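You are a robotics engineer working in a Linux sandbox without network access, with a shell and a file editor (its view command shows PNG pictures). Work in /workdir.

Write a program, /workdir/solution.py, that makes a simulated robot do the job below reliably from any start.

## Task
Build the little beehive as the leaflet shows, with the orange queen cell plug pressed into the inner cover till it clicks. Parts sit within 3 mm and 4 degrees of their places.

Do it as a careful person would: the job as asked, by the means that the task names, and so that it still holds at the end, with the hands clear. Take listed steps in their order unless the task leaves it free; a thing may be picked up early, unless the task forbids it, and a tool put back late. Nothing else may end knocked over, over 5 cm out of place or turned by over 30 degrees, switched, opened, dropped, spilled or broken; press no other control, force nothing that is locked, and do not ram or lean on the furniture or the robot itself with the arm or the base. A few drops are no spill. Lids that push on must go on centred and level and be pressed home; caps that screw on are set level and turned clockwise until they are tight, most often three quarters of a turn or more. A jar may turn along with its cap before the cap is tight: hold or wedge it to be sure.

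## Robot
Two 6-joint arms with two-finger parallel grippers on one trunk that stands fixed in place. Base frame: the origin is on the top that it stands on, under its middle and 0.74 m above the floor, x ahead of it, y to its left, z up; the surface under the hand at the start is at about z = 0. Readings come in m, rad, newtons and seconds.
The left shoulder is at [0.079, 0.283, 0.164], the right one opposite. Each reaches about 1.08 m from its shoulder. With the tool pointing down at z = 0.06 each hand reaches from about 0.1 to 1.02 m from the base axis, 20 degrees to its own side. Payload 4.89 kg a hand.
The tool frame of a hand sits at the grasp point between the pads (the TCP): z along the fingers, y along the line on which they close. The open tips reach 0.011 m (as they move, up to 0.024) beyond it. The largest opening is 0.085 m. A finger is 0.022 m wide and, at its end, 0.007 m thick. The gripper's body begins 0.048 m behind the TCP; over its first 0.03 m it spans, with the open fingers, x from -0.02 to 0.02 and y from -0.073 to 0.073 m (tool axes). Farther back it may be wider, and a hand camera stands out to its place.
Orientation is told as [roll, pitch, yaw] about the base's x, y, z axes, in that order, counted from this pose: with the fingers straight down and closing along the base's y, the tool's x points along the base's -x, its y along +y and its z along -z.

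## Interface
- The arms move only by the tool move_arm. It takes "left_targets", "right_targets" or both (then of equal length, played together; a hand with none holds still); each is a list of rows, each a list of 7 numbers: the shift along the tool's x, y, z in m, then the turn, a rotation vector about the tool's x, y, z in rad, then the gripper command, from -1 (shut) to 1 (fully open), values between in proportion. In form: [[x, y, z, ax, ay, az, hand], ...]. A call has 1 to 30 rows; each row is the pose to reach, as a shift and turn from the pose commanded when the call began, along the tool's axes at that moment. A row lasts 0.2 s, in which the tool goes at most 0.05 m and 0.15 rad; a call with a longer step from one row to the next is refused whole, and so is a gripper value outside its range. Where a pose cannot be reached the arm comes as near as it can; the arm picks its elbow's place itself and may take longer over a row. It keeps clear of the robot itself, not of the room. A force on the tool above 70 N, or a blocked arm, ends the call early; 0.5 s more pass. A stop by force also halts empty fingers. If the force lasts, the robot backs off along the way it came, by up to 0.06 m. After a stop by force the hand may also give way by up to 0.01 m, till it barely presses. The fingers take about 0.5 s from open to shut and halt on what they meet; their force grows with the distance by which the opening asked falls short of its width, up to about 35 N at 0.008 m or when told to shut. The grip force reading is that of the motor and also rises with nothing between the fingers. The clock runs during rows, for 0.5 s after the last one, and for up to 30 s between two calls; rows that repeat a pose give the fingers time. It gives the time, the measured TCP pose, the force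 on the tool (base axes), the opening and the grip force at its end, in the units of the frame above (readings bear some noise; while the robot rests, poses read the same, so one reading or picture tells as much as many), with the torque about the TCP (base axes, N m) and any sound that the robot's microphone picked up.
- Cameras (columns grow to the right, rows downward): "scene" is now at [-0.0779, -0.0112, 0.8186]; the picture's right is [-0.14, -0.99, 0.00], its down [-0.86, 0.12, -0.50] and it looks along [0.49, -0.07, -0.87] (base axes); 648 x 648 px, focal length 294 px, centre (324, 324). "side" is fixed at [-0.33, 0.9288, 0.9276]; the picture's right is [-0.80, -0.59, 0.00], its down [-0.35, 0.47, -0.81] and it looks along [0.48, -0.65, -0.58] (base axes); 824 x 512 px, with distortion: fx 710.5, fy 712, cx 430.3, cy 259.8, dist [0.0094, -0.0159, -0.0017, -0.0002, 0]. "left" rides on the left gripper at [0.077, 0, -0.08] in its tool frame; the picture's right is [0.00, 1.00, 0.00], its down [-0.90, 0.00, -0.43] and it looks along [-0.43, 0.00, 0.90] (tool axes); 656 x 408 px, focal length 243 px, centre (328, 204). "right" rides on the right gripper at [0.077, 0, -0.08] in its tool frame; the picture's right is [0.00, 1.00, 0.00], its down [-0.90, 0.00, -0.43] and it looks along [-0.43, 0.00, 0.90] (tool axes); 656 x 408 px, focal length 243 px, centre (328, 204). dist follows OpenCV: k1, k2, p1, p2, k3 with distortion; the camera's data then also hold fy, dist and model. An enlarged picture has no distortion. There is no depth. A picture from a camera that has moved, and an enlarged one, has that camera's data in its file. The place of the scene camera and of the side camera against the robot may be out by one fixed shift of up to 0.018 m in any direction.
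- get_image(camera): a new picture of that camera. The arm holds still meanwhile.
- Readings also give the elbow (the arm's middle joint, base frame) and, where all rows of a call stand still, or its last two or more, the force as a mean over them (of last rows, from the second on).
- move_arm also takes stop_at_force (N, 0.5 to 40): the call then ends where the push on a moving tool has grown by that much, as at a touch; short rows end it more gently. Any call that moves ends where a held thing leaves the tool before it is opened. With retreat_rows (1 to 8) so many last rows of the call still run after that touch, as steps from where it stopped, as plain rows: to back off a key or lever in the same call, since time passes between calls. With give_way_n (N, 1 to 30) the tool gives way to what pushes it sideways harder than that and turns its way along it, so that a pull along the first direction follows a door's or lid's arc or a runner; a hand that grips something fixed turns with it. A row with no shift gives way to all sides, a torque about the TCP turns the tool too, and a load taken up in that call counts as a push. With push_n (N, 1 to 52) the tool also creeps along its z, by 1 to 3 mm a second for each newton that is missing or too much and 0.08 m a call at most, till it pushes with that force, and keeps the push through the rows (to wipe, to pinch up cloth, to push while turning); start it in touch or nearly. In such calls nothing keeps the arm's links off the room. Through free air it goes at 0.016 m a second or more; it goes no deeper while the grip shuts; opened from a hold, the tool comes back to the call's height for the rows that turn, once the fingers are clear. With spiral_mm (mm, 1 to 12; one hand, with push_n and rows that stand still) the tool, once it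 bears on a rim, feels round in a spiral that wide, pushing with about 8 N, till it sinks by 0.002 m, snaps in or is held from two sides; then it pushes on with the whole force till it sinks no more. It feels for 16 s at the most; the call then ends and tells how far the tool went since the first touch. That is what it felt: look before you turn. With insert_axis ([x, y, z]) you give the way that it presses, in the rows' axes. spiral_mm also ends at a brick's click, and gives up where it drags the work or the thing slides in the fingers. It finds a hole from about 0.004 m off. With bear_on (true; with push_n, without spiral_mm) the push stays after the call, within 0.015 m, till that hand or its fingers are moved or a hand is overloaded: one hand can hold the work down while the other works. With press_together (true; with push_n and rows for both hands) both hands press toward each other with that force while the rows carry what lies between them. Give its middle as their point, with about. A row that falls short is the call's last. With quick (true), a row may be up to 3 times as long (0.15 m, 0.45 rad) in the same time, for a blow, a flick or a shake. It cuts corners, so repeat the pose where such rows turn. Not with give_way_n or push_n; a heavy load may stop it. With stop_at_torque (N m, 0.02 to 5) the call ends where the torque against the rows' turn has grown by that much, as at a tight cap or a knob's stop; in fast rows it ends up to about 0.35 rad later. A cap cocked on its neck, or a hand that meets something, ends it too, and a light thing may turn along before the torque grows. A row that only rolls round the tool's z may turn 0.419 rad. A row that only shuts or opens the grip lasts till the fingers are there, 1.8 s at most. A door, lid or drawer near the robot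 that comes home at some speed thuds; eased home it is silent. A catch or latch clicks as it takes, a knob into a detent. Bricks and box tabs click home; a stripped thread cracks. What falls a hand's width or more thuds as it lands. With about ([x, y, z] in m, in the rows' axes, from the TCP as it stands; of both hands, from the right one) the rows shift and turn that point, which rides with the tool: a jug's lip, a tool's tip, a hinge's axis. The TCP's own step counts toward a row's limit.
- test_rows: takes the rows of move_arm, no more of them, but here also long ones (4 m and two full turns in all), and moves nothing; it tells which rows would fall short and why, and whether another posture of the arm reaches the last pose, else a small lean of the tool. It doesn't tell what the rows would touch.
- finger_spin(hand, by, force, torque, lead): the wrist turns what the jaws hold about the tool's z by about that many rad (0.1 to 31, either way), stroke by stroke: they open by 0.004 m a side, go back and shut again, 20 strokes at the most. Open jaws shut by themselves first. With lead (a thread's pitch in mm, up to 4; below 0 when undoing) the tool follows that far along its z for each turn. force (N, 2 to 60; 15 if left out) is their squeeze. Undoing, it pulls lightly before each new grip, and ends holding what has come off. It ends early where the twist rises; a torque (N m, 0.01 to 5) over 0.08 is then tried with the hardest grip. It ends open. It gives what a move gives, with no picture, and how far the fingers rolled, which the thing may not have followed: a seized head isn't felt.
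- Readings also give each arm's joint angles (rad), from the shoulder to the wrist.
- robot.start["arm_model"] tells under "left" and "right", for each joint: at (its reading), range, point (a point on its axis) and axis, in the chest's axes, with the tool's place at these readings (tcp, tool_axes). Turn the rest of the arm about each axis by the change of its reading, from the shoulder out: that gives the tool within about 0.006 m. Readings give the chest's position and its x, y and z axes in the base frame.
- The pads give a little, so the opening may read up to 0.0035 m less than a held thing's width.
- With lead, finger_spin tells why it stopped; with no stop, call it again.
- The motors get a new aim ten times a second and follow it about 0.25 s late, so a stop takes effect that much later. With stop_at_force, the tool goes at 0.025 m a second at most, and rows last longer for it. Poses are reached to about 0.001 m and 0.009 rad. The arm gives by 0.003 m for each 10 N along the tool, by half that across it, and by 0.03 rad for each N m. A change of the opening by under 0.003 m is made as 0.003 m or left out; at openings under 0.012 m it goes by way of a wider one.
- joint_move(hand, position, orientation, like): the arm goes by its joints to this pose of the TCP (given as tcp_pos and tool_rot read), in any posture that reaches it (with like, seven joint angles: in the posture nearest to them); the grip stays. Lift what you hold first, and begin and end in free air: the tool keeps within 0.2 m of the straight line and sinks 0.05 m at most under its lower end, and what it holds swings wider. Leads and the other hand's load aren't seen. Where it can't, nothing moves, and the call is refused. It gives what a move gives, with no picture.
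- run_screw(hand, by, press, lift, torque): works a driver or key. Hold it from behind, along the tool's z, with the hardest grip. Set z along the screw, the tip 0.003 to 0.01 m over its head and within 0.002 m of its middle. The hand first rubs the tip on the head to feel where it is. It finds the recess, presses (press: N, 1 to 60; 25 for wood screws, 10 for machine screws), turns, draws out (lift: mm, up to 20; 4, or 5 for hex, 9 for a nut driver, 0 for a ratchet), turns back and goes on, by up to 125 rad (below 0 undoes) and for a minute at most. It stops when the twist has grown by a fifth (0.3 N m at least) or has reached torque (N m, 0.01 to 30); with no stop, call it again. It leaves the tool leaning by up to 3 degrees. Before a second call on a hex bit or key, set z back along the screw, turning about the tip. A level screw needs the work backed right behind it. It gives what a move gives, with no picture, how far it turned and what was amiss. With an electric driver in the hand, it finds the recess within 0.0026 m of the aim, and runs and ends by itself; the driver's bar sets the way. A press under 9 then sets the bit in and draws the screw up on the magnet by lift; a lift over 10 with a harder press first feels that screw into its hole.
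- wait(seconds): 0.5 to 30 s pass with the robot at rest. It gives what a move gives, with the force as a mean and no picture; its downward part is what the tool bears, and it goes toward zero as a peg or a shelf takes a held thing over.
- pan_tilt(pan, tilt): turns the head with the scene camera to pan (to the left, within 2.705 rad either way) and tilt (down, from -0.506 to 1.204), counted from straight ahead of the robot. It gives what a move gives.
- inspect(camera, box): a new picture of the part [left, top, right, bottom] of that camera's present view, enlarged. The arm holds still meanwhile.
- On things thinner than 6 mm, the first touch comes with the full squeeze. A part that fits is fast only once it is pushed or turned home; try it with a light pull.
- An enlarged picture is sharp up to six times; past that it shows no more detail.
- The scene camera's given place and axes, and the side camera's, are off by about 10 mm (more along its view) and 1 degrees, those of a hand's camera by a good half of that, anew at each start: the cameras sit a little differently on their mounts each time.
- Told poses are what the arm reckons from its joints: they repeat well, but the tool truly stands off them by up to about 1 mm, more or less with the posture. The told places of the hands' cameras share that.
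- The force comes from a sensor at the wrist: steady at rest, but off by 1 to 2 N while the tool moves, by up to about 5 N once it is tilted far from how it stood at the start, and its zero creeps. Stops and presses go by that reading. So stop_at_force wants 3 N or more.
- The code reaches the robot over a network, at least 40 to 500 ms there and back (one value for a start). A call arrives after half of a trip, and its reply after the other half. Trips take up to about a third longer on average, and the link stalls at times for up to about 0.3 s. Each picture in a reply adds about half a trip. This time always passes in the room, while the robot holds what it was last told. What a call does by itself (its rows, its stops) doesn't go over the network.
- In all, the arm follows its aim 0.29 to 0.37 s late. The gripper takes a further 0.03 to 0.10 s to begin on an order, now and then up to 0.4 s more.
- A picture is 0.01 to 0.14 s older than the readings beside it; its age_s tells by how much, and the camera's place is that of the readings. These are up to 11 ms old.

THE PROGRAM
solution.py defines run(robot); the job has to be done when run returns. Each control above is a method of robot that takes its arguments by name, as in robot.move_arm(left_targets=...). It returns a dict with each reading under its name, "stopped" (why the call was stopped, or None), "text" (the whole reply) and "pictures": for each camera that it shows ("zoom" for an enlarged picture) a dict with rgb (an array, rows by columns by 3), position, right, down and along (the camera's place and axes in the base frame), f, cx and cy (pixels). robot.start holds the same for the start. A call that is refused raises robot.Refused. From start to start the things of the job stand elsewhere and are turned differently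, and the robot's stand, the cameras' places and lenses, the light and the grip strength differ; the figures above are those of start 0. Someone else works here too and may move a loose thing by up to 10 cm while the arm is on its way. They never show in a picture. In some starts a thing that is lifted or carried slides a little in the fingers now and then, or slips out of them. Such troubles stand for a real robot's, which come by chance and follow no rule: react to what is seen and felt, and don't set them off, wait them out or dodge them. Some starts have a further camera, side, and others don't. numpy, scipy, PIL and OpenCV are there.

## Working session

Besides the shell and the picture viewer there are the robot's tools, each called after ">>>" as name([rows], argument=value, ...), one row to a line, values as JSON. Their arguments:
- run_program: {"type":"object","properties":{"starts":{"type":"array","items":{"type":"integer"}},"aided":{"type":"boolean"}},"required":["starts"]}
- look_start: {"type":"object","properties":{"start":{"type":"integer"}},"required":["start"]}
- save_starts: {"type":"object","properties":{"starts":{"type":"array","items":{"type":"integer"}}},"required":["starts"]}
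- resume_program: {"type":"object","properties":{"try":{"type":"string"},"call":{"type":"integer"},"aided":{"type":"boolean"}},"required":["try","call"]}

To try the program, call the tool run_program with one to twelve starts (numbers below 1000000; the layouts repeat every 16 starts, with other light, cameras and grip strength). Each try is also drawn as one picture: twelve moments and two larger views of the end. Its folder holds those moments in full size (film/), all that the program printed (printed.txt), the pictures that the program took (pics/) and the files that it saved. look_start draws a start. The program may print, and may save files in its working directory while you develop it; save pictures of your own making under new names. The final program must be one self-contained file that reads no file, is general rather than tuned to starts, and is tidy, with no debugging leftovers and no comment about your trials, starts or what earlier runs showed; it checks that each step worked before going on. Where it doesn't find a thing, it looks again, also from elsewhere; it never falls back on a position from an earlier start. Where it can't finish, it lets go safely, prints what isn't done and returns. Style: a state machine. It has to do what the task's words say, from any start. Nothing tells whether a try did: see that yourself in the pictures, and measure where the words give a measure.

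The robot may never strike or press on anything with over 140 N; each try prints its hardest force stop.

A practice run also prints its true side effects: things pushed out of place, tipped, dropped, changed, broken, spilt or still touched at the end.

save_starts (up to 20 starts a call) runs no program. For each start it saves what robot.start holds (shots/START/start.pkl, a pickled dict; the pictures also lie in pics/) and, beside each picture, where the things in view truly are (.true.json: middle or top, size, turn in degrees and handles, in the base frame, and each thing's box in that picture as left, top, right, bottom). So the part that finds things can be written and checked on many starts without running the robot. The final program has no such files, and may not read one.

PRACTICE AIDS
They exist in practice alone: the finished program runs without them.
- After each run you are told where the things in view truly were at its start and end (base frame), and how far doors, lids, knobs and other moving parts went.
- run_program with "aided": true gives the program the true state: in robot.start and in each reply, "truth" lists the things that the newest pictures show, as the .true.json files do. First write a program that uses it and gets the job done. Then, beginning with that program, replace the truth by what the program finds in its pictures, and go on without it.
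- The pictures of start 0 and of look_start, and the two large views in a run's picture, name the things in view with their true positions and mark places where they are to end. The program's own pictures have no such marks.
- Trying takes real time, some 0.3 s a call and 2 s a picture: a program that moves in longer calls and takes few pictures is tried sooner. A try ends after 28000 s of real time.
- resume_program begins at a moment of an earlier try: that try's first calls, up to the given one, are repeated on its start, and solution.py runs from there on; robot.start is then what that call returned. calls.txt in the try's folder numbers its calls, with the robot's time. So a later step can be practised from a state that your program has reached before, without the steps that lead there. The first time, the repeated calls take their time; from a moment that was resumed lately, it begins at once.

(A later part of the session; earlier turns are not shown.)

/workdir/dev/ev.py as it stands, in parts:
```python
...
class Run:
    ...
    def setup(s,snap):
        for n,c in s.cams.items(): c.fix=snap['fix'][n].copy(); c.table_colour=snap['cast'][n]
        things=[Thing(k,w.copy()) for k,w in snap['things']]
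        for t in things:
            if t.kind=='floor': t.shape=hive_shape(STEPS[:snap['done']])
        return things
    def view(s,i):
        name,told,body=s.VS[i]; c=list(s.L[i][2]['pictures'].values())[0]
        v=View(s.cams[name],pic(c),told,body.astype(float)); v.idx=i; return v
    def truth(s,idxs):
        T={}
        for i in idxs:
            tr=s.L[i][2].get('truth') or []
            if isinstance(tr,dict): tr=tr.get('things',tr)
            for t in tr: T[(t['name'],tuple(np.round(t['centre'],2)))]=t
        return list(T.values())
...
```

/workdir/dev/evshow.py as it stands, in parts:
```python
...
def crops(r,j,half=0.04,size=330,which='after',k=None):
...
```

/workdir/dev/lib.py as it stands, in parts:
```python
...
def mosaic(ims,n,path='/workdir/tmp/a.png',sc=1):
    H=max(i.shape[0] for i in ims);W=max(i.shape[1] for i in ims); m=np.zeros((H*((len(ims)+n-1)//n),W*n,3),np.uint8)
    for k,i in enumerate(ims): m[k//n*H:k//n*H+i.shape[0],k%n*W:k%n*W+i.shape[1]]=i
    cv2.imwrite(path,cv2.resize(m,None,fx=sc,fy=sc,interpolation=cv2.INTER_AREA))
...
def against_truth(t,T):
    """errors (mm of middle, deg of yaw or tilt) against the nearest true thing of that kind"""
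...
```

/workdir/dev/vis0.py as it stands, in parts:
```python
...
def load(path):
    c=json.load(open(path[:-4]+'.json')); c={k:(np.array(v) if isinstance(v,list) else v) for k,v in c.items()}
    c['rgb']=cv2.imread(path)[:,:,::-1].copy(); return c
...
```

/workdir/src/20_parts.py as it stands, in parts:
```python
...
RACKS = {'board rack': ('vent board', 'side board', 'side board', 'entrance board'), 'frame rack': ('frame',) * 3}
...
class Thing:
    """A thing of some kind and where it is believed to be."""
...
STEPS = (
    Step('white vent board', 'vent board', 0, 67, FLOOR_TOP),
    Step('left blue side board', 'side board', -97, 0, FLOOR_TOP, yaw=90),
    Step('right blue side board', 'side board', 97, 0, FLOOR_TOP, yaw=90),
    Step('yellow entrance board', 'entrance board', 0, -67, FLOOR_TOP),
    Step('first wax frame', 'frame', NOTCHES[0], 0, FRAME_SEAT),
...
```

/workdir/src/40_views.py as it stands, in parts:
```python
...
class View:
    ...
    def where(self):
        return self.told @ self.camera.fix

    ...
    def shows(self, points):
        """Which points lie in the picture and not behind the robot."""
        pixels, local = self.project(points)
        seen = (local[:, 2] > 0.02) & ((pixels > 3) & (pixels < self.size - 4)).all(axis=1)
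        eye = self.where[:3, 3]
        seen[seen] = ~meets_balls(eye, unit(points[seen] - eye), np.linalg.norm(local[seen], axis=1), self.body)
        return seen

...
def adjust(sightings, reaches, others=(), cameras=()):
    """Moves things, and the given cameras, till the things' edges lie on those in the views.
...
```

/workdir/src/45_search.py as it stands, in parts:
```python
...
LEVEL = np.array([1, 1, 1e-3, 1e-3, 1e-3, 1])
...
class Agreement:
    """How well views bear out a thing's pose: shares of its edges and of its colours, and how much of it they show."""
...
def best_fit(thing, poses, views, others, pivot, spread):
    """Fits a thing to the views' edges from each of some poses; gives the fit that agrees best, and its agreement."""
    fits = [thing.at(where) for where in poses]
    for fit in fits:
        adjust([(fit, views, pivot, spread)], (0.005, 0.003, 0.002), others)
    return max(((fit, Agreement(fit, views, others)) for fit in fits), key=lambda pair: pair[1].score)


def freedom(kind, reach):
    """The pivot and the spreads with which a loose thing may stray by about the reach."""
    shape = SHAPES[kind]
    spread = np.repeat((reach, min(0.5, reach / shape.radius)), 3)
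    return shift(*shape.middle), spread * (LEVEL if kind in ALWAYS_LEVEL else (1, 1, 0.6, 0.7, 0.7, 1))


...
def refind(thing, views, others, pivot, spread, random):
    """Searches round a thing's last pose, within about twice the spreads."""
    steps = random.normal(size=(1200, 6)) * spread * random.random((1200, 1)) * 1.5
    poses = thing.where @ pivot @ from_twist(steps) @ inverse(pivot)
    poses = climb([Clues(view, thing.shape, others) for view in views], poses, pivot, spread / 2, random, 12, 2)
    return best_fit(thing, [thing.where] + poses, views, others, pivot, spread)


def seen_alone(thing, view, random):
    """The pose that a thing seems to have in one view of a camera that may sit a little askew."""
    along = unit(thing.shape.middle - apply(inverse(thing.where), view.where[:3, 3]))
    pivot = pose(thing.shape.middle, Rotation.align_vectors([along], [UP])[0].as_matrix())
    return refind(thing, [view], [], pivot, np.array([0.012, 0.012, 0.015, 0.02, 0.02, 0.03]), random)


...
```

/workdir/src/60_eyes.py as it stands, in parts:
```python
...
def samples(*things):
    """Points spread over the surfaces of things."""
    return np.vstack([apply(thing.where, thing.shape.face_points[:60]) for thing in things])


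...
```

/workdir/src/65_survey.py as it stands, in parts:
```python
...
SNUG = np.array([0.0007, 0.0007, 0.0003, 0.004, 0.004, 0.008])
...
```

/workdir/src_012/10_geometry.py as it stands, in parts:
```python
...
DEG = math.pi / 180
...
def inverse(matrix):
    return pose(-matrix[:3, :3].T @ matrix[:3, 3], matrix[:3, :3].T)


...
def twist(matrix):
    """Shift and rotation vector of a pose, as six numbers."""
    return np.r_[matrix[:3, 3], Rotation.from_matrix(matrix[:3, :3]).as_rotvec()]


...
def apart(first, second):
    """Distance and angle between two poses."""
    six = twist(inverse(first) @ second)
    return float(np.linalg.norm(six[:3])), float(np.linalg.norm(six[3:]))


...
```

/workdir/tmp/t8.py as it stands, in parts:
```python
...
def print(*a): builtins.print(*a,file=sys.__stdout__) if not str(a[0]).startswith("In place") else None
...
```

```bash
cd /workdir; cat dev/ev.py dev/evshow.py dev/rec.py dev/trace.py; cat tmp/hook_drop.py; cat dev/resume.py
```

```text
# ev.py run_dir [tr|ev] [from step]: analysis of a recorded run against the truth
exec(open('/workdir/dev/lib.py').read())
class Run:
        s.path=path; s.L=pickle.load(open(path+'/log.pkl','rb')); d=pickle.load(open(path+'/events.pkl','rb')); s.EV,s.VS,s.TR=d['EV'],d['VS'],d['TR']
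        s.cams={n:Camera(n,pic(s.L[0][2]['pictures'][n])) for n in('scene','left','right')}
    def setup(s,snap):
        for n,c in s.cams.items(): c.fix=snap['fix'][n].copy(); c.table_colour=snap['cast'][n]
        things=[Thing(k,w.copy()) for k,w in snap['things']]
        for t in things:
            if t.kind=='floor': t.shape=hive_shape(STEPS[:snap['done']])
        return things
    def view(s,i):
        name,told,body=s.VS[i]; c=list(s.L[i][2]['pictures'].values())[0]
        v=View(s.cams[name],pic(c),told,body.astype(float)); v.idx=i; return v
    def truth(s,idxs):
        T={}
        for i in idxs:
            tr=s.L[i][2].get('truth') or []
            if isinstance(tr,dict): tr=tr.get('things',tr)
            for t in tr: T[(t['name'],tuple(np.round(t['centre'],2)))]=t
        return list(T.values())
if __name__=='__main__':
    r=Run(sys.argv[1]); mode=sys.argv[2] if len(sys.argv)>2 else 'tr'; lo=int(sys.argv[3]) if len(sys.argv)>3 else 0; hi=int(sys.argv[4]) if len(sys.argv)>4 else 99
    if mode=='tr':
        line='';last=None; normal='choose choose reach grasp lift carry align lower release check'.split()
        by=collections.defaultdict(list)
        for x in r.TR: by[x[1]].append(x)
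        r.TR=[x for d in by for x in by[d] if len(sys.argv)>3 or len(by[d])>12+3*(d==9) or any('!!' in y[5] or y[4]>6 for y in by[d] if y[0]!='get_bearings')]
        for n,d,a,b,cpu,x in r.TR:
            if not lo<=d<=hi: continue
            if d!=last: print(line); line=f'[{d}]'; last=d
            line+=f' {n}:{a}'+(f'({cpu}s)' if cpu>1.5 else '')+(f'<{x.strip()}>' if x else '')
        print(line)
    else:
        for j,e in enumerate(r.EV):
            if not lo<=e['before']['done']<=hi: continue
            T=r.truth(e['views']); A=r.setup(e['before' if e.get('failed') else 'after']); B=r.setup(e['before'])
            cams=''.join(r.VS[i][0][0] for i in e['views'])
            if e['name']=='measure':
                k=e['k']; t=A[k]; V=[r.view(i) for i in e['views']]; ag=Agreement(t,V,[o for o in A if o is not t])
                print(j,e['at'],t.kind,cams,'FAILED' if e.get('failed') else '','err',against_truth(t,T),'was',np.round(against_truth(B[k],T),1) if T and against_truth(B[k],T) is not None else None,'e%.2f c%.2f s%.2f'%(ag.edges,ag.colours,ag.shown))
            elif e['name']=='locate_hive' and mode=='all':
                t=[t for t in A if t.kind=='floor'][0]; print(j,e['at'],'hive',cams,'FAILED' if e.get('failed') else '',against_truth(Thing('floor',t.where),T))
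            elif e['name']=='_take_stock':
                print(j,e['at'],'stock',cams,'cpu %.1f'%e['cpu'],collections.Counter(t.kind for t in A).total())
                if mode=='all':
                    V=[r.view(i) for i in e['views']]
                    for t in A:
                        if t.kind in RACKS or t.kind=='floor': continue
                        ag=Agreement(t,V,[o for o in A if o is not t]); print('    ',t.kind,against_truth(t,T),'e%.2f c%.2f s%.2f'%(ag.edges,ag.colours,ag.shown))
# evshow.py run_dir event_index [half-size mm] [scale]: crops of an event's views round its thing, with and without the fitted edges
exec(open('/workdir/dev/ev.py').read().split("if __name__")[0])
def crops(r,j,half=0.04,size=330,which='after',k=None):
    e=r.EV[j]; A=r.setup(e['before' if e.get('failed') else which]); t=A[e['k'] if k is None else k]; ims=[[],[]]
    for i in e['views'][-4:]:
        v=r.view(i); px,loc=v.project(t.middle); h=half*v.focal/loc[2]; sc=size/(2*h)
        M=np.array([[sc,0,-(px[0]-h)*sc],[0,sc,-(px[1]-h)*sc]])
        im=cv2.warpAffine(v.rgb,M,(size,size),flags=cv2.INTER_CUBIC); ims[0].append(im[:,:,::-1].copy())
        for o in A:
            if np.linalg.norm(o.middle-t.middle)>0.25 or o.kind in RACKS: continue
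            E=Edges(v,o.shape,o.where,[x for x in A if x is not o],0.002,3000)
            for u in E.pixels@M[:,:2].T+M[:,2]: cv2.circle(im,(int(round(u[0]*16)),int(round(u[1]*16))),12,(0,255,0) if o is t else (0,200,255),-1,cv2.LINE_AA,4)
        ims[1].append(im[:,:,::-1])
    return ims
if __name__=='__main__':
    r=Run(sys.argv[1]); half=float(sys.argv[3])*MM if len(sys.argv)>3 else 0.04
    ims=crops(r,int(sys.argv[2]),half,int(sys.argv[4]) if len(sys.argv)>4 else 330); mosaic(ims[0]+ims[1],len(ims[0]))
import pickle, time
class Rec:
    """dev only: logs every call and reply"""
    def __init__(s,robot):
        s._r=robot; s.start=robot.start; s.Refused=robot.Refused; s.log=[('start',{},s._slim(robot.start))]
    def _slim(s,r):
        d={k:v for k,v in r.items() if k!='pictures'}
        d['pictures']={n:{k:(v if k!='rgb' else cv2.imencode('.png',v)[1].tobytes()) for k,v in c.items()} for n,c in r.get('pictures',{}).items()}
        return d
    def __getattr__(s,n):
        f=getattr(s._r,n)
        def g(**kw):
            try: r=f(**kw)
            except s.Refused as e:
                s.log.append((n,kw,{'refused':str(e)})); raise
            s.log.append((n,kw,s._slim(r))); return r
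        return g
    def save(s): pickle.dump(s.log,open('log.pkl','wb'))


# ---- dev only: record everything
import pickle, time, traceback
def run(robot):
    R=Rec(robot); EV=[]; VS={}; TR=[]; job=None
    def now(): return len(R.log)-1
    def snap(): return dict(things=[(t.kind,t.where.copy()) for t in job.room.things],done=job.done,fix={c.name:c.fix.copy() for c in job.eyes.cameras},cast={c.name:c.table_colour for c in job.eyes.cameras})
    take=Eyes.take
    def take2(s,*a,**k):
        v=take(s,*a,**k); v.idx=now(); VS[v.idx]=(v.camera.name,v.told,v.body.astype(np.float32)); return v
    Eyes.take=take2
    def event(name,describe):
        f=getattr(Surveyor,name)
        def g(s,*a):
            e=dict(name=name,at=now(),before=snap(),**describe(s,*a)); EV.append(e); t0=time.process_time()
            try: return f(s,*a)
            except Setback: e['failed']=True; raise
            finally: e['after']=snap(); e['cpu']=time.process_time()-t0
        setattr(Surveyor,name,g)
    event('measure',lambda s,t,v,p,sp,seat=None:dict(k=s.room.things.index(t),views=[x.idx for x in v],pivot=p,spread=sp,seat=seat))
    event('locate_hive',lambda s,v:dict(views=[x.idx for x in v]))
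    event('_take_stock',lambda s,w,v:dict(views=[x.idx for x in v],wanted=w))
    def state(name):
        f=getattr(Job,name)
        def g(s):
            t0=time.process_time(); i=now(); x=''
            try: return f(s)
            except Exception as e: x='!! '+str(e)[:150]; raise
            finally:
                p=s.plan
                if name in('choose','take_over') and p and p.grip and p.cost: x+=f' {p.thing.kind} {p.arm.hand} cost {p.cost:.1f} flaw {p.grip.flaw:.1f} w {p.grip.width*1e3:.0f}'
                TR.append((name,s.done,i+1,now(),round(time.process_time()-t0,1),x))
        setattr(Job,name,g)
    for n in 'get_bearings choose reach grasp lift carry offer take_over align lower release press check recover finish give_up'.split():
        if hasattr(Job,n): state(n)
    try:
        if 'dev_pre' in globals(): dev_pre(R)
        job=Job(R)
        if 'dev_hook' in globals(): dev_hook(job)
        job.run()
    except Exception: print(traceback.format_exc()[-900:])
    finally:
        R.save(); pickle.dump(dict(EV=EV,VS=VS,TR=TR),open('events.pkl','wb'))
        print('calls',now(),'cpu %.0f'%time.process_time())


def dev_hook(job):
    """dev only: lets some parts fall on purpose, to practise picking them up again"""
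    rng=np.random.default_rng(int(abs(job.robot.start['left_tcp_pos'][0]*1e4)+abs(job.robot.start['right_tcp_pos'][1]*1e7)))
    todo={int(k):(('lift',int(rng.integers(6,11))) if rng.random()<0.25 else ('carry',int(rng.integers(2,10)))) for k in rng.choice(DROPS,COUNT,replace=False)}
    phase=[None]
    for n in('lift','carry','align','offer','recover'):
        def g(s,f=getattr(Job,n),n=n):
            phase[0]=n
            try: return f(s)
            finally: phase[0]=None
        setattr(Job,n,g)
    send=Arm._send
    def send2(s,rows,**guard):
        if s.load and job.done in todo and (todo[job.done][0]==phase[0] or phase[0]=='carry') and len(rows)>2:
            k=min(todo.pop(job.done)[1],len(rows)); rows=[[*map(float,r),-1] for r in rows[:k]]
            wide=min(1,(s.grip.width+0.004)/(WIDEST/2)-1)
            rows+=[rows[-1][:6]+[wide]]*4
            s.robot.move_arm(**{s.hand+'_targets':rows})
            rows=np.zeros((2,6))
        return send(s,rows,**guard)
    Arm._send=send2
DROPS,COUNT=[0,3,4,5,6,7,8,9,10],3
# resume.py run[:stock_index] ... : writes tmp/hook_resume.py, which restores the job's state at those surveys
exec(open('/workdir/dev/ev.py').read().split("if __name__")[0])
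import base64
S=[]
for a in sys.argv[1:]:
    p,which=(a+':-1').split(':')[:2]
    r=Run('runs/'+p); e=[e for e in r.EV if e['name']=='_take_stock'][int(which)]
    last=[x[2] for x in r.L[:e['at']+1] if 'left_tcp_pos' in x[2]][-1]
    if all(k!='cell block' for k,w in e['after']['things']):
        e0=[e for e in r.EV if e['name']=='_take_stock'][0]; t=[t for t in r.truth(e0['views']) if t['name']=='cell block'][0]
        e['after']['things'].append(('cell block',shift(*t['centre'][:2])@turn(z=t['yaw']*DEG)))
    S.append((np.r_[last['left_tcp_pos'],last['right_tcp_pos']],e['after'])); print(p,e['at'],'done',e['after']['done'])
open('tmp/hook_resume.py','w').write('''
import base64,pickle
SNAPS=pickle.loads(base64.b64decode(%r))
def dev_pre(R):
    s=dict(R._r.wait(seconds=0.5)); s['pictures']={}
    for c in('scene','left','right'):
        r=R._r.get_image(camera=c); s['pictures'][c]=r['pictures'][c]
    R.start=s; R.log[0]=('start',{},R._slim(s))
def dev_hook(job):
    here=np.r_[job.robot.start['left_tcp_pos'],job.robot.start['right_tcp_pos']]
    snap=min(SNAPS,key=lambda s:np.abs(s[0]-here).max())[1]
    job.room.things=[Thing(k,from_twist(twist(w))) for k,w in snap['things']]; job.done=K=snap['done']; job.oriented=True
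    job.surveyor.hive=[t for t in job.room.things if t.kind=='floor'][0]; job.hive.shape=hive_shape(STEPS[:K])
    y=job.hive.middle[1]; job.room.side_walls=(min(y-.66,-.5),max(y+.66,.5))
    for c in job.eyes.cameras: c.fix=snap['fix'][c.name]; c.table_colour=snap['cast'][c.name]
    job.get_bearings=job.recover
    choose=Job.choose
    last=max(k for k,s in enumerate(STEPS) if s.kind==STEPS[K].kind)
    Job.choose=lambda s: None if s.done>last else choose(s)
'''%base64.b64encode(pickle.dumps(S,protocol=4)).decode())
```

```bash
cd /workdir; export OMP_NUM_THREADS=1; python dev/ev.py runs/037_start179 ev 0 2 | head -40; python dev/evshow.py runs/037_start179 16 110 400
```

```text
1 58 stock lllllrrrrrsslr cpu 12.7 13
2 66 vent board sl  err [-0.58 -0.85  5.43 -0.29  0.45] was [ 1.9  1.2 -0.  -0.2  0.3] e0.91 c0.47 s2.20
3 77 vent board slr  err [-0.53 -1.12  1.22 -0.61 -0.19] was [-0.4  3.3  6.6 -0.6 -0.7] e0.84 c0.95 s3.91
6 86 vent board slr  err [-0.14 -1.24  0.51  0.06  0.16] was [-0.8 -1.3  1.4  0.   0.3] e0.87 c0.76 s3.08
7 93 side board slr  err [ 0.29 -1.19  0.48 -0.34  0.15] was [ 1.   0.7 -0.7  0.   0.4] e0.78 c0.84 s3.06
8 103 side board slr  err [1.15 0.09 0.26 0.16 0.8 ] was [-1.6  1.   0.5  0.1  0.2] e0.84 c0.97 s3.16
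11 112 side board slr  err [ 0.52 -0.35 -0.33  0.47  0.11] was [ 1.2 -1.1  0.7  0.2  0.3] e0.87 c0.94 s1.59
12 119 side board slr  err [ 1.72  0.78 -0.68 -0.1   0.34] was [ 2.5  1.6 -0.9 -0.3  1.4] e0.87 c0.98 s2.40
13 130 side board slr  err [ 0.26 -1.01 -0.17 -0.51  0.38] was [-0.7  0.2 -0.3 -0.6  0.2] e0.91 c0.94 s2.76
16 139 side board slr  err [-0.07  1.17 -1.   -0.69  2.09] was [ 0.2 -1.4 -0.2 -0.6  0.2] e0.81 c0.87 s1.61
17 145 side board slr  err [-8.    3.22 -3.12 -0.19  4.15] was [-0.1  1.2 -1.  -0.7  2.1] e0.85 c0.85 s2.13
18 150 side board slr  err [-8.15  2.72 -3.09 -0.06  3.39] was [-8.   3.2 -3.1 -0.2  4.2] e0.82 c0.87 s1.89
19 161 side board slr  err [-3.25 -0.87 -3.8  -0.1  -0.12] was [-8.1 -0.5 -3.3  0.3 -0.8] e0.69 c0.89 s3.27
```

View /workdir/tmp/a.png

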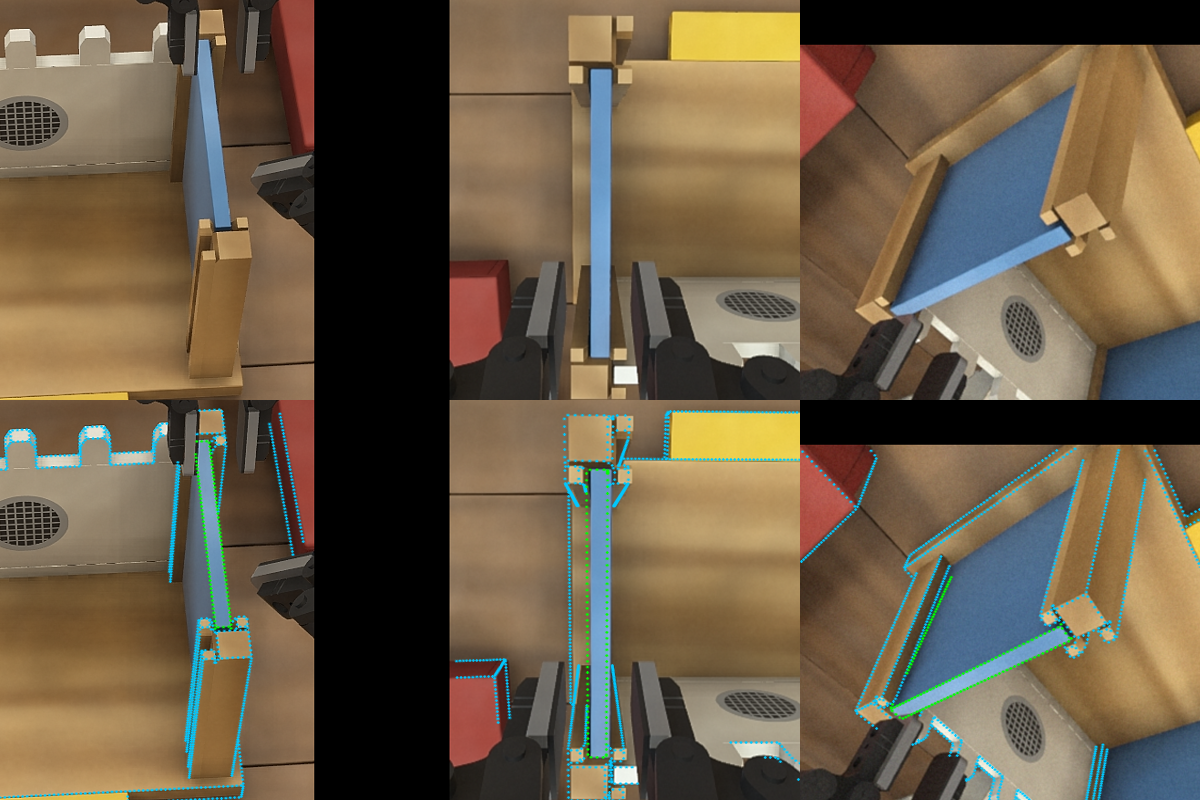

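```bash
cd /workdir; export OMP_NUM_THREADS=1; cat > tmp/q20.py <<'E'
exec(open('/workdir/dev/ev.py').read().split("if __name__")[0])
r=Run(sys.argv[1]); rng=np.random.default_rng(0)
for j in map(int,sys.argv[2:]):
    e=r.EV[j]; B=r.setup(e['before']); t=B[e['k']]; O=[o for o in B if o is not t]; V=[r.view(i) for i in e['views']]; T=r.truth(e['views'])
    hive=[o for o in B if o.kind=='floor'][0]
    seat=min(hive.where@STEPS[e['before']['done']].variants,key=lambda s:apart(s,t.where)[1])
    f,a=refind(t,V,O,e['pivot'],e['spread'],rng); print(j,'refind',against_truth(f,T),'e%.2f c%.2f s%.2f sc%.4f'%(a.edges,a.colours,a.shown,a.score))
    f,a=best_fit(t,[seat],V,O,e['pivot'],SNUG); print(j,'seated',against_truth(f,T),'e%.2f c%.2f s%.2f sc%.4f'%(a.edges,a.colours,a.shown,a.score))
    for v in V:
        a=Agreement(f,[v],O); print('   ',v.camera.name,'e%.2f c%.2f s%.2f'%(a.edges,a.colours,a.shown))
    print('hive',against_truth(Thing('floor',hive.where),T))
E
python tmp/q20.py runs/037_start179 16 17 18
```

```text
16 refind [-0.12 -0.57 -1.04 -0.68  0.48] e0.79 c0.92 s1.53 sc0.0131
16 seated [ 0.15 -1.2  -0.31 -0.75  0.06] e0.75 c0.93 s1.52 sc0.0126
    scene e0.95 c0.92 s0.46
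    left e0.45 c0.65 s0.60
    right e0.93 c0.98 s0.47
hive [ 1.04 -0.15  0.05  0.11  0.01]
17 refind [-8.21 -0.59 -3.54 -0.47  0.68] e0.91 c0.94 s1.81 sc0.0221
17 seated [ 0.29 -0.89  0.09 -0.71  0.1 ] e0.81 c0.87 s1.65 sc0.0197
    scene e0.98 c0.88 s0.42
    left e0.38 c0.86 s0.46
    right e0.97 c0.95 s0.77
hive [ 1.04 -0.15  0.05  0.11  0.01]
18 refind [-8.15  2.72 -3.09 -0.06  3.39] e0.82 c0.87 s1.89 sc0.0208
18 seated [ 0.31 -0.83  0.11 -0.77  0.1 ] e0.80 c0.87 s1.58 sc0.0194
    scene e0.97 c0.88 s0.36
    left e0.38 c0.87 s0.46
    right e0.97 c0.92 s0.77
hive [ 1.04 -0.15  0.05  0.11  0.01]
```

```bash
cd /workdir; export OMP_NUM_THREADS=1; cat > tmp/q21.py <<'E'
exec(open('/workdir/dev/evshow.py').read().split("if __name__=='__main__':\n    r=Run(sys.argv[1]); half")[0])
r=Run(sys.argv[1]); j=int(sys.argv[2])
e=r.EV[j]; B=r.setup(e['before']); t=B[e['k']]; O=[o for o in B if o is not t]; V=[r.view(i) for i in e['views']]; T=r.truth(e['views'])
hive=[o for o in B if o.kind=='floor'][0]
seat=min(hive.where@STEPS[e['before']['done']].variants,key=lambda s:apart(s,t.where)[1])
f,a=best_fit(t,[seat],V,O,e['pivot'],SNUG)
print('moved from seat',twist(inverse(seat)@f.where).round(4))
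for x in T:
    if 'side' in x['name'] or 'floor' in x['name']: print(x)
e['after']['things'][e['k']]=(t.kind,f.where); e['after']['fix']=e['before']['fix']
ims=crops(r,j,0.085,520); mosaic(ims[0]+ims[1],len(ims[0]))
E
python tmp/q21.py runs/037_start179 17
```

```text
moved from seat [-0.  0.  0. -0. -0.  0.]
{'name': 'hive floor', 'centre': [0.426, -0.006, 0.068], 'size': [0.23, 0.2, 0.136], 'yaw': -91.0, 'tilt': 0, 'foot_top_z': [0.0, 0.136]}
{'name': 'blue side board', 'centre': [0.44, -0.102, 0.075], 'size': [0.119, 0.008, 0.122], 'yaw': 0.0, 'tilt': 0, 'foot_top_z': [0.014, 0.136]}
{'name': 'blue side board', 'centre': [0.442, 0.092, 0.075], 'size': [0.119, 0.008, 0.122], 'yaw': 179.0, 'tilt': 0, 'foot_top_z': [0.014, 0.136]}
```

View /workdir/tmp/a.png

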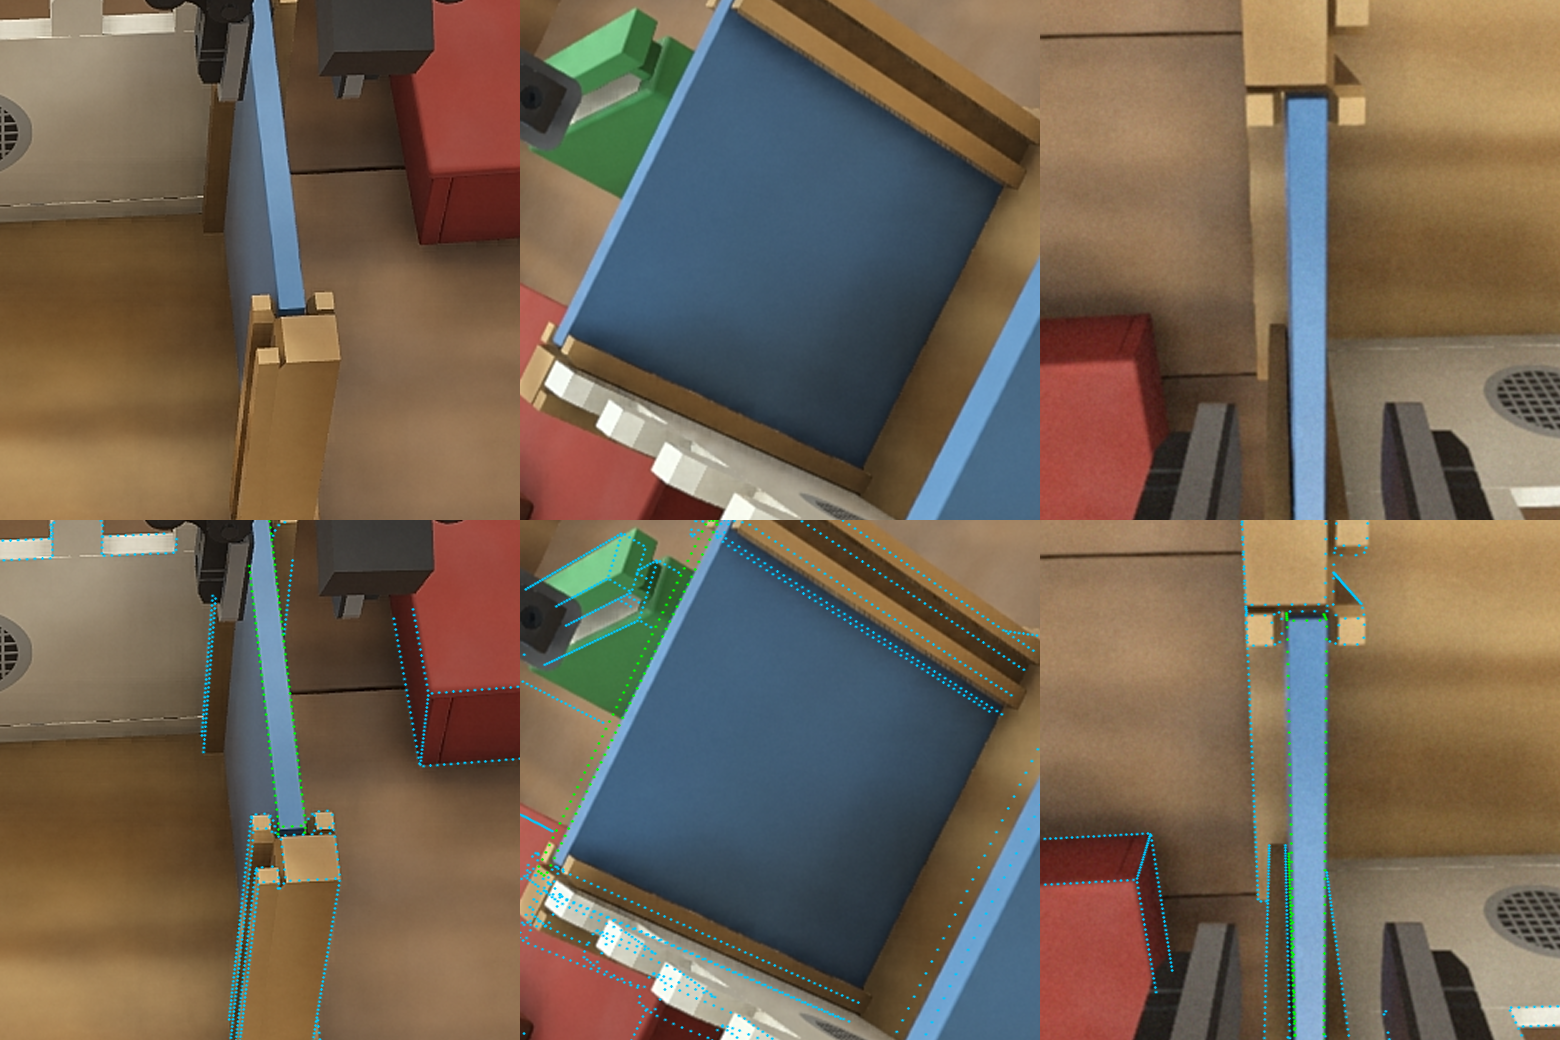

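```bash
cd /workdir; export OMP_NUM_THREADS=1; cat > tmp/q22.py <<'E'
exec(open('/workdir/dev/ev.py').read().split("if __name__")[0])
r=Run(sys.argv[1]); rng=np.random.default_rng(0); hand=sys.argv[2]; hi=int(sys.argv[3])
seen=set()
for e in r.EV:
    if e['at']>hi: break
    A=r.setup(e['after']); hive=[o for o in A if o.kind=='floor'][0]; O=[o for o in A if o is not hive]
    for i in e['views']:
        if i in seen or r.VS[i][0]!=hand: continue
        seen.add(i); v=r.view(i)
        if v.shows(samples(hive)).mean()<0.2: continue
        a0=Agreement(hive,[v],O); f,a=seen_alone(hive,v,rng)
        d=v.where[:3,:3].T@(f.middle-hive.middle)
        rd=r.L[i][2]
        print(i,r.L[i][0],'e%.2f -> %.2f'%(a0.edges,a.edges),'cam-frame shift',(d*1e3).round(1),'turn %.1f'%(apart(f.where,hive.where)[1]/DEG),'joints',np.round([x[2][hand+'_joint angles'] for x in r.L[:i+1] if hand+'_joint angles' in x[2]][-1],2), 'dist %.2f'%np.linalg.norm(v.where[:3,3]-hive.middle))
print({k:(twist(v)*[1e3,1e3,1e3,57.3,57.3,57.3]).round(2) for k,v in e['after']['fix'].items()})
E
python tmp/q22.py runs/037_start179 left 165
```

```text
7 get_image e0.52 -> 0.82 cam-frame shift [3.3 0.2 2.3] turn 0.4 joints [ 0.2  -0.02  0.    1.82  1.73  1.1   0.55] dist 0.34
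11 get_image e0.49 -> 0.78 cam-frame shift [-0.9 -2.4  0.8] turn 0.4 joints [ 0.05  0.15  0.    1.75  1.55  0.98 -1.62] dist 0.33
15 get_image e0.56 -> 0.76 cam-frame shift [-1.7  0.   1.3] turn 0.3 joints [ 0.45  0.31  0.    1.3   1.45  1.42 -2.66] dist 0.35
18 get_image e0.73 -> 0.84 cam-frame shift [-1.3  0.4  0.2] turn 0.1 joints [ 0.99  0.17  0.    1.63  1.86  2.06 -2.69] dist 0.35
22 get_image e0.68 -> 0.78 cam-frame shift [ 1.2 -0.   0.1] turn 0.4 joints [ 1.08  0.21  0.    1.76  1.96  2.22 -0.3 ] dist 0.30
55 inspect e0.65 -> 0.73 cam-frame shift [-0.8 -1.1  2.2] turn 0.3 joints [ 0.16 -0.73  0.    2.09  1.43  1.62 -1.61] dist 0.52
76 get_image e0.62 -> 0.60 cam-frame shift [ 0.6 -1.5  0.7] turn 0.3 joints [ 0.54  0.27  0.    1.42  1.7   1.57 -1.04] dist 0.32
85 inspect e0.65 -> 0.80 cam-frame shift [-0.2 -1.3  0.7] turn 0.4 joints [ 0.55  0.32  0.    1.58  1.89  1.58 -1.04] dist 0.25
102 inspect e0.48 -> 0.74 cam-frame shift [2.1 0.  1.6] turn 0.6 joints [0.44 0.   0.   1.74 1.74 1.57 0.42] dist 0.33
111 inspect e0.66 -> 0.87 cam-frame shift [ 1.6 -0.6  1.5] turn 0.5 joints [0.45 0.06 0.   1.9  1.96 1.59 0.44] dist 0.25
129 inspect e0.39 -> 0.71 cam-frame shift [2.1 1.9 0.7] turn 0.9 joints [0.67 0.45 0.   1.14 1.38 1.41 0.64] dist 0.34
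138 inspect e0.67 -> 0.89 cam-frame shift [1.7 0.3 0.7] turn 0.4 joints [0.66 0.51 0.   1.29 1.59 1.42 0.63] dist 0.25
144 inspect e0.23 -> 0.80 cam-frame shift [ 4.2 -1.9 -0.7] turn 0.4 joints [-0.24  0.29  0.    1.76  0.97  0.71 -0.56] dist 0.38
149 inspect e0.23 -> 0.80 cam-frame shift [ 4.2 -2.  -0.4] turn 0.4 joints [-0.24  0.29  0.    1.76  0.97  0.71 -0.56] dist 0.38
160 inspect e0.19 -> 0.35 cam-frame shift [-47.3 -18.6 -26.3] turn 2.7 joints [-0.03  0.33  0.    1.48  1.03  0.85 -0.37] dist 0.38
{'scene': array([-3.73, -6.53, 12.5 , -0.44,  0.38,  0.55]), 'left': array([ -0.27,   2.19, -11.13,  -0.32,   0.2 ,   0.02]), 'right': array([-0.46, -2.93,  0.19, -0.25, -0.33,  0.65])}
```

```bash
cd /workdir; export OMP_NUM_THREADS=1; cat > tmp/q23.py <<'E'
exec(open('/workdir/dev/ev.py').read().split("if __name__")[0])
r=Run(sys.argv[1]); rng=np.random.default_rng(0)
e=[e for e in r.EV if e['name']=='_take_stock'][0]
A=r.setup(e['after']); hive=[o for o in A if o.kind=='floor'][0]; O=[o for o in A if o is not hive]
V=[r.view(i) for i in e['views']]; T=r.truth(e['views'])
def show(tag):
    print(tag,' '.join(v.camera.name[0]+'%.2f'%Agreement(hive,[v],O).edges for v in V),against_truth(Thing('floor',hive.where),T))
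    print('    ',{k:(twist(c.fix)*[1e3,1e3,1e3,57.3,57.3,57.3]).round(2).tolist() for k,c in r.cams.items()})
show('as run')
for k in range(3):
    adjust([(hive,V,np.eye(4),LEVEL*0.01)],(0.005,0.003,0.002),O,cameras=list(r.cams.values())); show('joint')
loose=[o for o in O if o.kind not in RACKS]
adjust([(hive,V,np.eye(4),LEVEL*0.01)]+[(o,V,*freedom(o.kind,0.003)) for o in loose],(0.003,0.002),[],cameras=list(r.cams.values())); show('all')
E
python tmp/q23.py runs/037_start179
```

```text
as run l0.52 l0.49 l0.56 l0.73 l0.68 r0.77 r0.72 r0.74 r0.82 r0.77 s0.82 s0.83 l0.65 r0.48 [ 0.89 -0.17  0.05 -0.72  0.01]
     {'scene': [-3.73, -6.53, 12.5, -0.44, 0.38, 0.55], 'left': [-0.27, 2.19, -11.13, -0.32, 0.2, 0.02], 'right': [-0.46, -2.93, 0.19, -0.25, -0.33, 0.65]}
joint l0.41 l0.66 l0.69 l0.80 l0.58 r0.77 r0.72 r0.72 r0.80 r0.77 s0.83 s0.83 l0.71 r0.67 [ 0.89 -0.19  0.05 -0.55  0.01]
     {'scene': [-1.84, -6.88, 11.57, -0.48, 0.27, 0.39], 'left': [0.59, 1.49, -12.03, -0.48, 0.26, 0.09], 'right': [-0.52, -3.47, -0.1, -0.38, -0.27, 0.36]}
joint l0.40 l0.66 l0.69 l0.80 l0.57 r0.77 r0.72 r0.73 r0.81 r0.77 s0.83 s0.83 l0.71 r0.67 [ 0.9  -0.22  0.05 -0.55  0.01]
     {'scene': [-1.45, -6.91, 11.62, -0.48, 0.25, 0.37], 'left': [0.74, 1.34, -12.05, -0.5, 0.24, 0.09], 'right': [-0.52, -3.47, -0.09, -0.38, -0.27, 0.36]}
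joint l0.40 l0.66 l0.69 l0.80 l0.57 r0.77 r0.72 r0.73 r0.81 r0.76 s0.83 s0.83 l0.71 r0.67 [ 0.9  -0.22  0.05 -0.55  0.01]
     {'scene': [-1.75, -6.89, 11.59, -0.48, 0.27, 0.38], 'left': [0.73, 1.33, -12.06, -0.5, 0.24, 0.09], 'right': [-0.52, -3.47, -0.09, -0.38, -0.27, 0.36]}
all l0.50 l0.53 l0.63 l0.78 l0.69 r0.76 r0.70 r0.71 r0.81 r0.77 s0.83 s0.83 l0.66 r0.55 [ 0.91  0.02  0.05 -0.63  0.01]
     {'scene': [-5.67, -7.23, 10.3, -0.51, 0.5, 0.43], 'left': [-1.83, 1.1, -12.22, -0.53, 0.51, -0.06], 'right': [-0.43, -3.06, -0.12, -0.29, -0.3, 0.55]}
```

```bash
cd /workdir; export OMP_NUM_THREADS=1; cat > tmp/q24.py <<'E'
import pickle,glob,sys
for p in sorted(glob.glob('runs/037_*')+glob.glob('runs/016_*')):
    try: L=pickle.load(open(p+'/log.pkl','rb'))
    except Exception as e: print(p,'none'); continue
    P=L[0][2]['pictures']
    print(p,{n:(round(c['f'],1),c.get('fy'),c.get('dist'),c['cx'],c['cy']) for n,c in P.items() if n!='side'})
E
python tmp/q24.py; grep -n "dist\b\|'fy'" src/*.py dev/lib.py | head
```

```text
runs/016_start152 none
runs/016_start153 none
runs/016_start154 none
runs/016_start155 none
runs/016_start156 none
runs/016_start157 none
runs/016_start158 none
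runs/016_start159 none
runs/016_start160 none
runs/016_start161 none
runs/016_start162 none
runs/016_start163 none
runs/037_start176 {'scene': (283.1, None, None, 324.0, 324.0), 'right': (243.4, None, None, 328.0, 204.0), 'left': (243.4, None, None, 328.0, 204.0)}
runs/037_start177 {'scene': (285.0, None, None, 324.0, 324.0), 'right': (243.4, None, None, 328.0, 204.0), 'left': (243.4, None, None, 328.0, 204.0)}
runs/037_start178 {'scene': (257.9, None, None, 324.0, 324.0), 'right': (243.4, None, None, 328.0, 204.0), 'left': (243.4, None, None, 328.0, 204.0)}
runs/037_start179 {'scene': (294.4, None, None, 324.0, 324.0), 'right': (243.4, None, None, 328.0, 204.0), 'left': (243.4, None, None, 328.0, 204.0)}
runs/037_start180 {'scene': (307.8, None, None, 324.0, 324.0), 'right': (243.4, None, None, 328.0, 204.0), 'left': (243.4, None, None, 328.0, 204.0)}
runs/037_start181 {'scene': (265.0, None, None, 324.0, 324.0), 'right': (243.4, None, None, 328.0, 204.0), 'left': (243.4, None, None, 328.0, 204.0)}
runs/037_start182 {'scene': (284.3, None, None, 324.0, 324.0), 'right': (243.4, None, None, 328.0, 204.0), 'left': (243.4, None, None, 328.0, 204.0)}
runs/037_start183 {'scene': (323.1, None, None, 324.0, 324.0), 'right': (243.4, None, None, 328.0, 204.0), 'left': (243.4, None, None, 328.0, 204.0)}
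runs/037_start184 {'scene': (258.7, None, None, 324.0, 324.0), 'right': (243.4, None, None, 328.0, 204.0), 'left': (243.4, None, None, 328.0, 204.0)}
runs/037_start185 {'scene': (264.2, None, None, 324.0, 324.0), 'right': (243.4, None, None, 328.0, 204.0), 'left': (243.4, None, None, 328.0, 204.0)}
runs/037_start186 {'scene': (252.5, None, None, 324.0, 324.0), 'right': (243.4, None, None, 328.0, 204.0), 'left': (243.4, None, None, 328.0, 204.0)}
runs/037_start187 {'scene': (241.6, None, None, 324.0, 324.0), 'right': (243.4, None, None, 328.0, 204.0), 'left': (243.4, None, None, 328.0, 204.0)}
```

```bash
cd /workdir; export OMP_NUM_THREADS=1; cat > tmp/q25.py <<'E'
exec(open('/workdir/dev/ev.py').read().split("if __name__")[0])
for p in sys.argv[1:]:
    r=Run(p); rng=np.random.default_rng(0)
    e=[e for e in r.EV if e['name']=='_take_stock'][0]
    for hand in ('left','right'):
        out=[]
        for sc in (0.98,0.99,1,1.01,1.02):
            A=r.setup(e['after']); hive=[o for o in A if o.kind=='floor'][0]; O=[o for o in A if o is not hive]
            V=[r.view(i) for i in e['views'] if r.VS[i][0]==hand]
            for v in V: v.focal*=sc
            for k in range(2): adjust([(hive,V,np.eye(4),LEVEL*0.01)],(0.008,0.005,0.003,0.002),O,cameras=[r.cams[hand]])
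            out.append('%.2f'%np.mean([Agreement(hive,[v],O).edges for v in V]))
            if sc==1: fx=(twist(r.cams[hand].fix)*[1e3,1e3,1e3,57.3,57.3,57.3]).round(1)
        print(p,hand,out,fx,flush=True)
E
python tmp/q25.py runs/037_start179 runs/037_start176 runs/037_start177 runs/037_start178 runs/037_start180 runs/037_start181
```

```text
runs/037_start179 left ['0.68', '0.68', '0.69', '0.69', '0.68'] [ -0.9   1.5 -11.4  -0.5   0.3  -0.1]
runs/037_start179 right ['0.74', '0.75', '0.75', '0.74', '0.73'] [-0.7 -3.4 -0.1 -0.4 -0.2  0.4]
runs/037_start176 left ['0.80', '0.81', '0.82', '0.80', '0.78'] [-2.2 -0.1  4.3 -0.   0.1  0. ]
runs/037_start176 right ['0.65', '0.66', '0.66', '0.66', '0.65'] [ 0.9  0.2 -3.3 -0.4 -0.3  0. ]
runs/037_start177 left ['0.76', '0.78', '0.79', '0.79', '0.78'] [-1.2  3.  10.9  0.2  0.  -0.5]
runs/037_start177 right ['0.71', '0.73', '0.74', '0.74', '0.72'] [ 2.7 -1.5 15.8  0.7  0.2 -0.3]
runs/037_start178 left ['0.77', '0.79', '0.80', '0.80', '0.79'] [  2.    2.8 -14.   -1.    0.6  -0.2]
runs/037_start178 right ['0.74', '0.76', '0.77', '0.76', '0.75'] [3.2 5.  1.2 0.3 0.2 0.3]
runs/037_start180 left ['0.74', '0.76', '0.77', '0.77', '0.76'] [-4.  -3.8 -3.6 -0.3  0.3 -0.4]
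runs/037_start180 right ['0.73', '0.75', '0.76', '0.75', '0.74'] [-2.4  2.  -0.7 -0.3 -0.3 -0.4]
runs/037_start181 left ['0.81', '0.82', '0.83', '0.82', '0.81'] [-1.1 -3.2  3.2  0.3 -0.2  0.3]
runs/037_start181 right ['0.76', '0.78', '0.79', '0.78', '0.76'] [ 0.2  1.1 -5.4  0.1  0.3  0.6]
```

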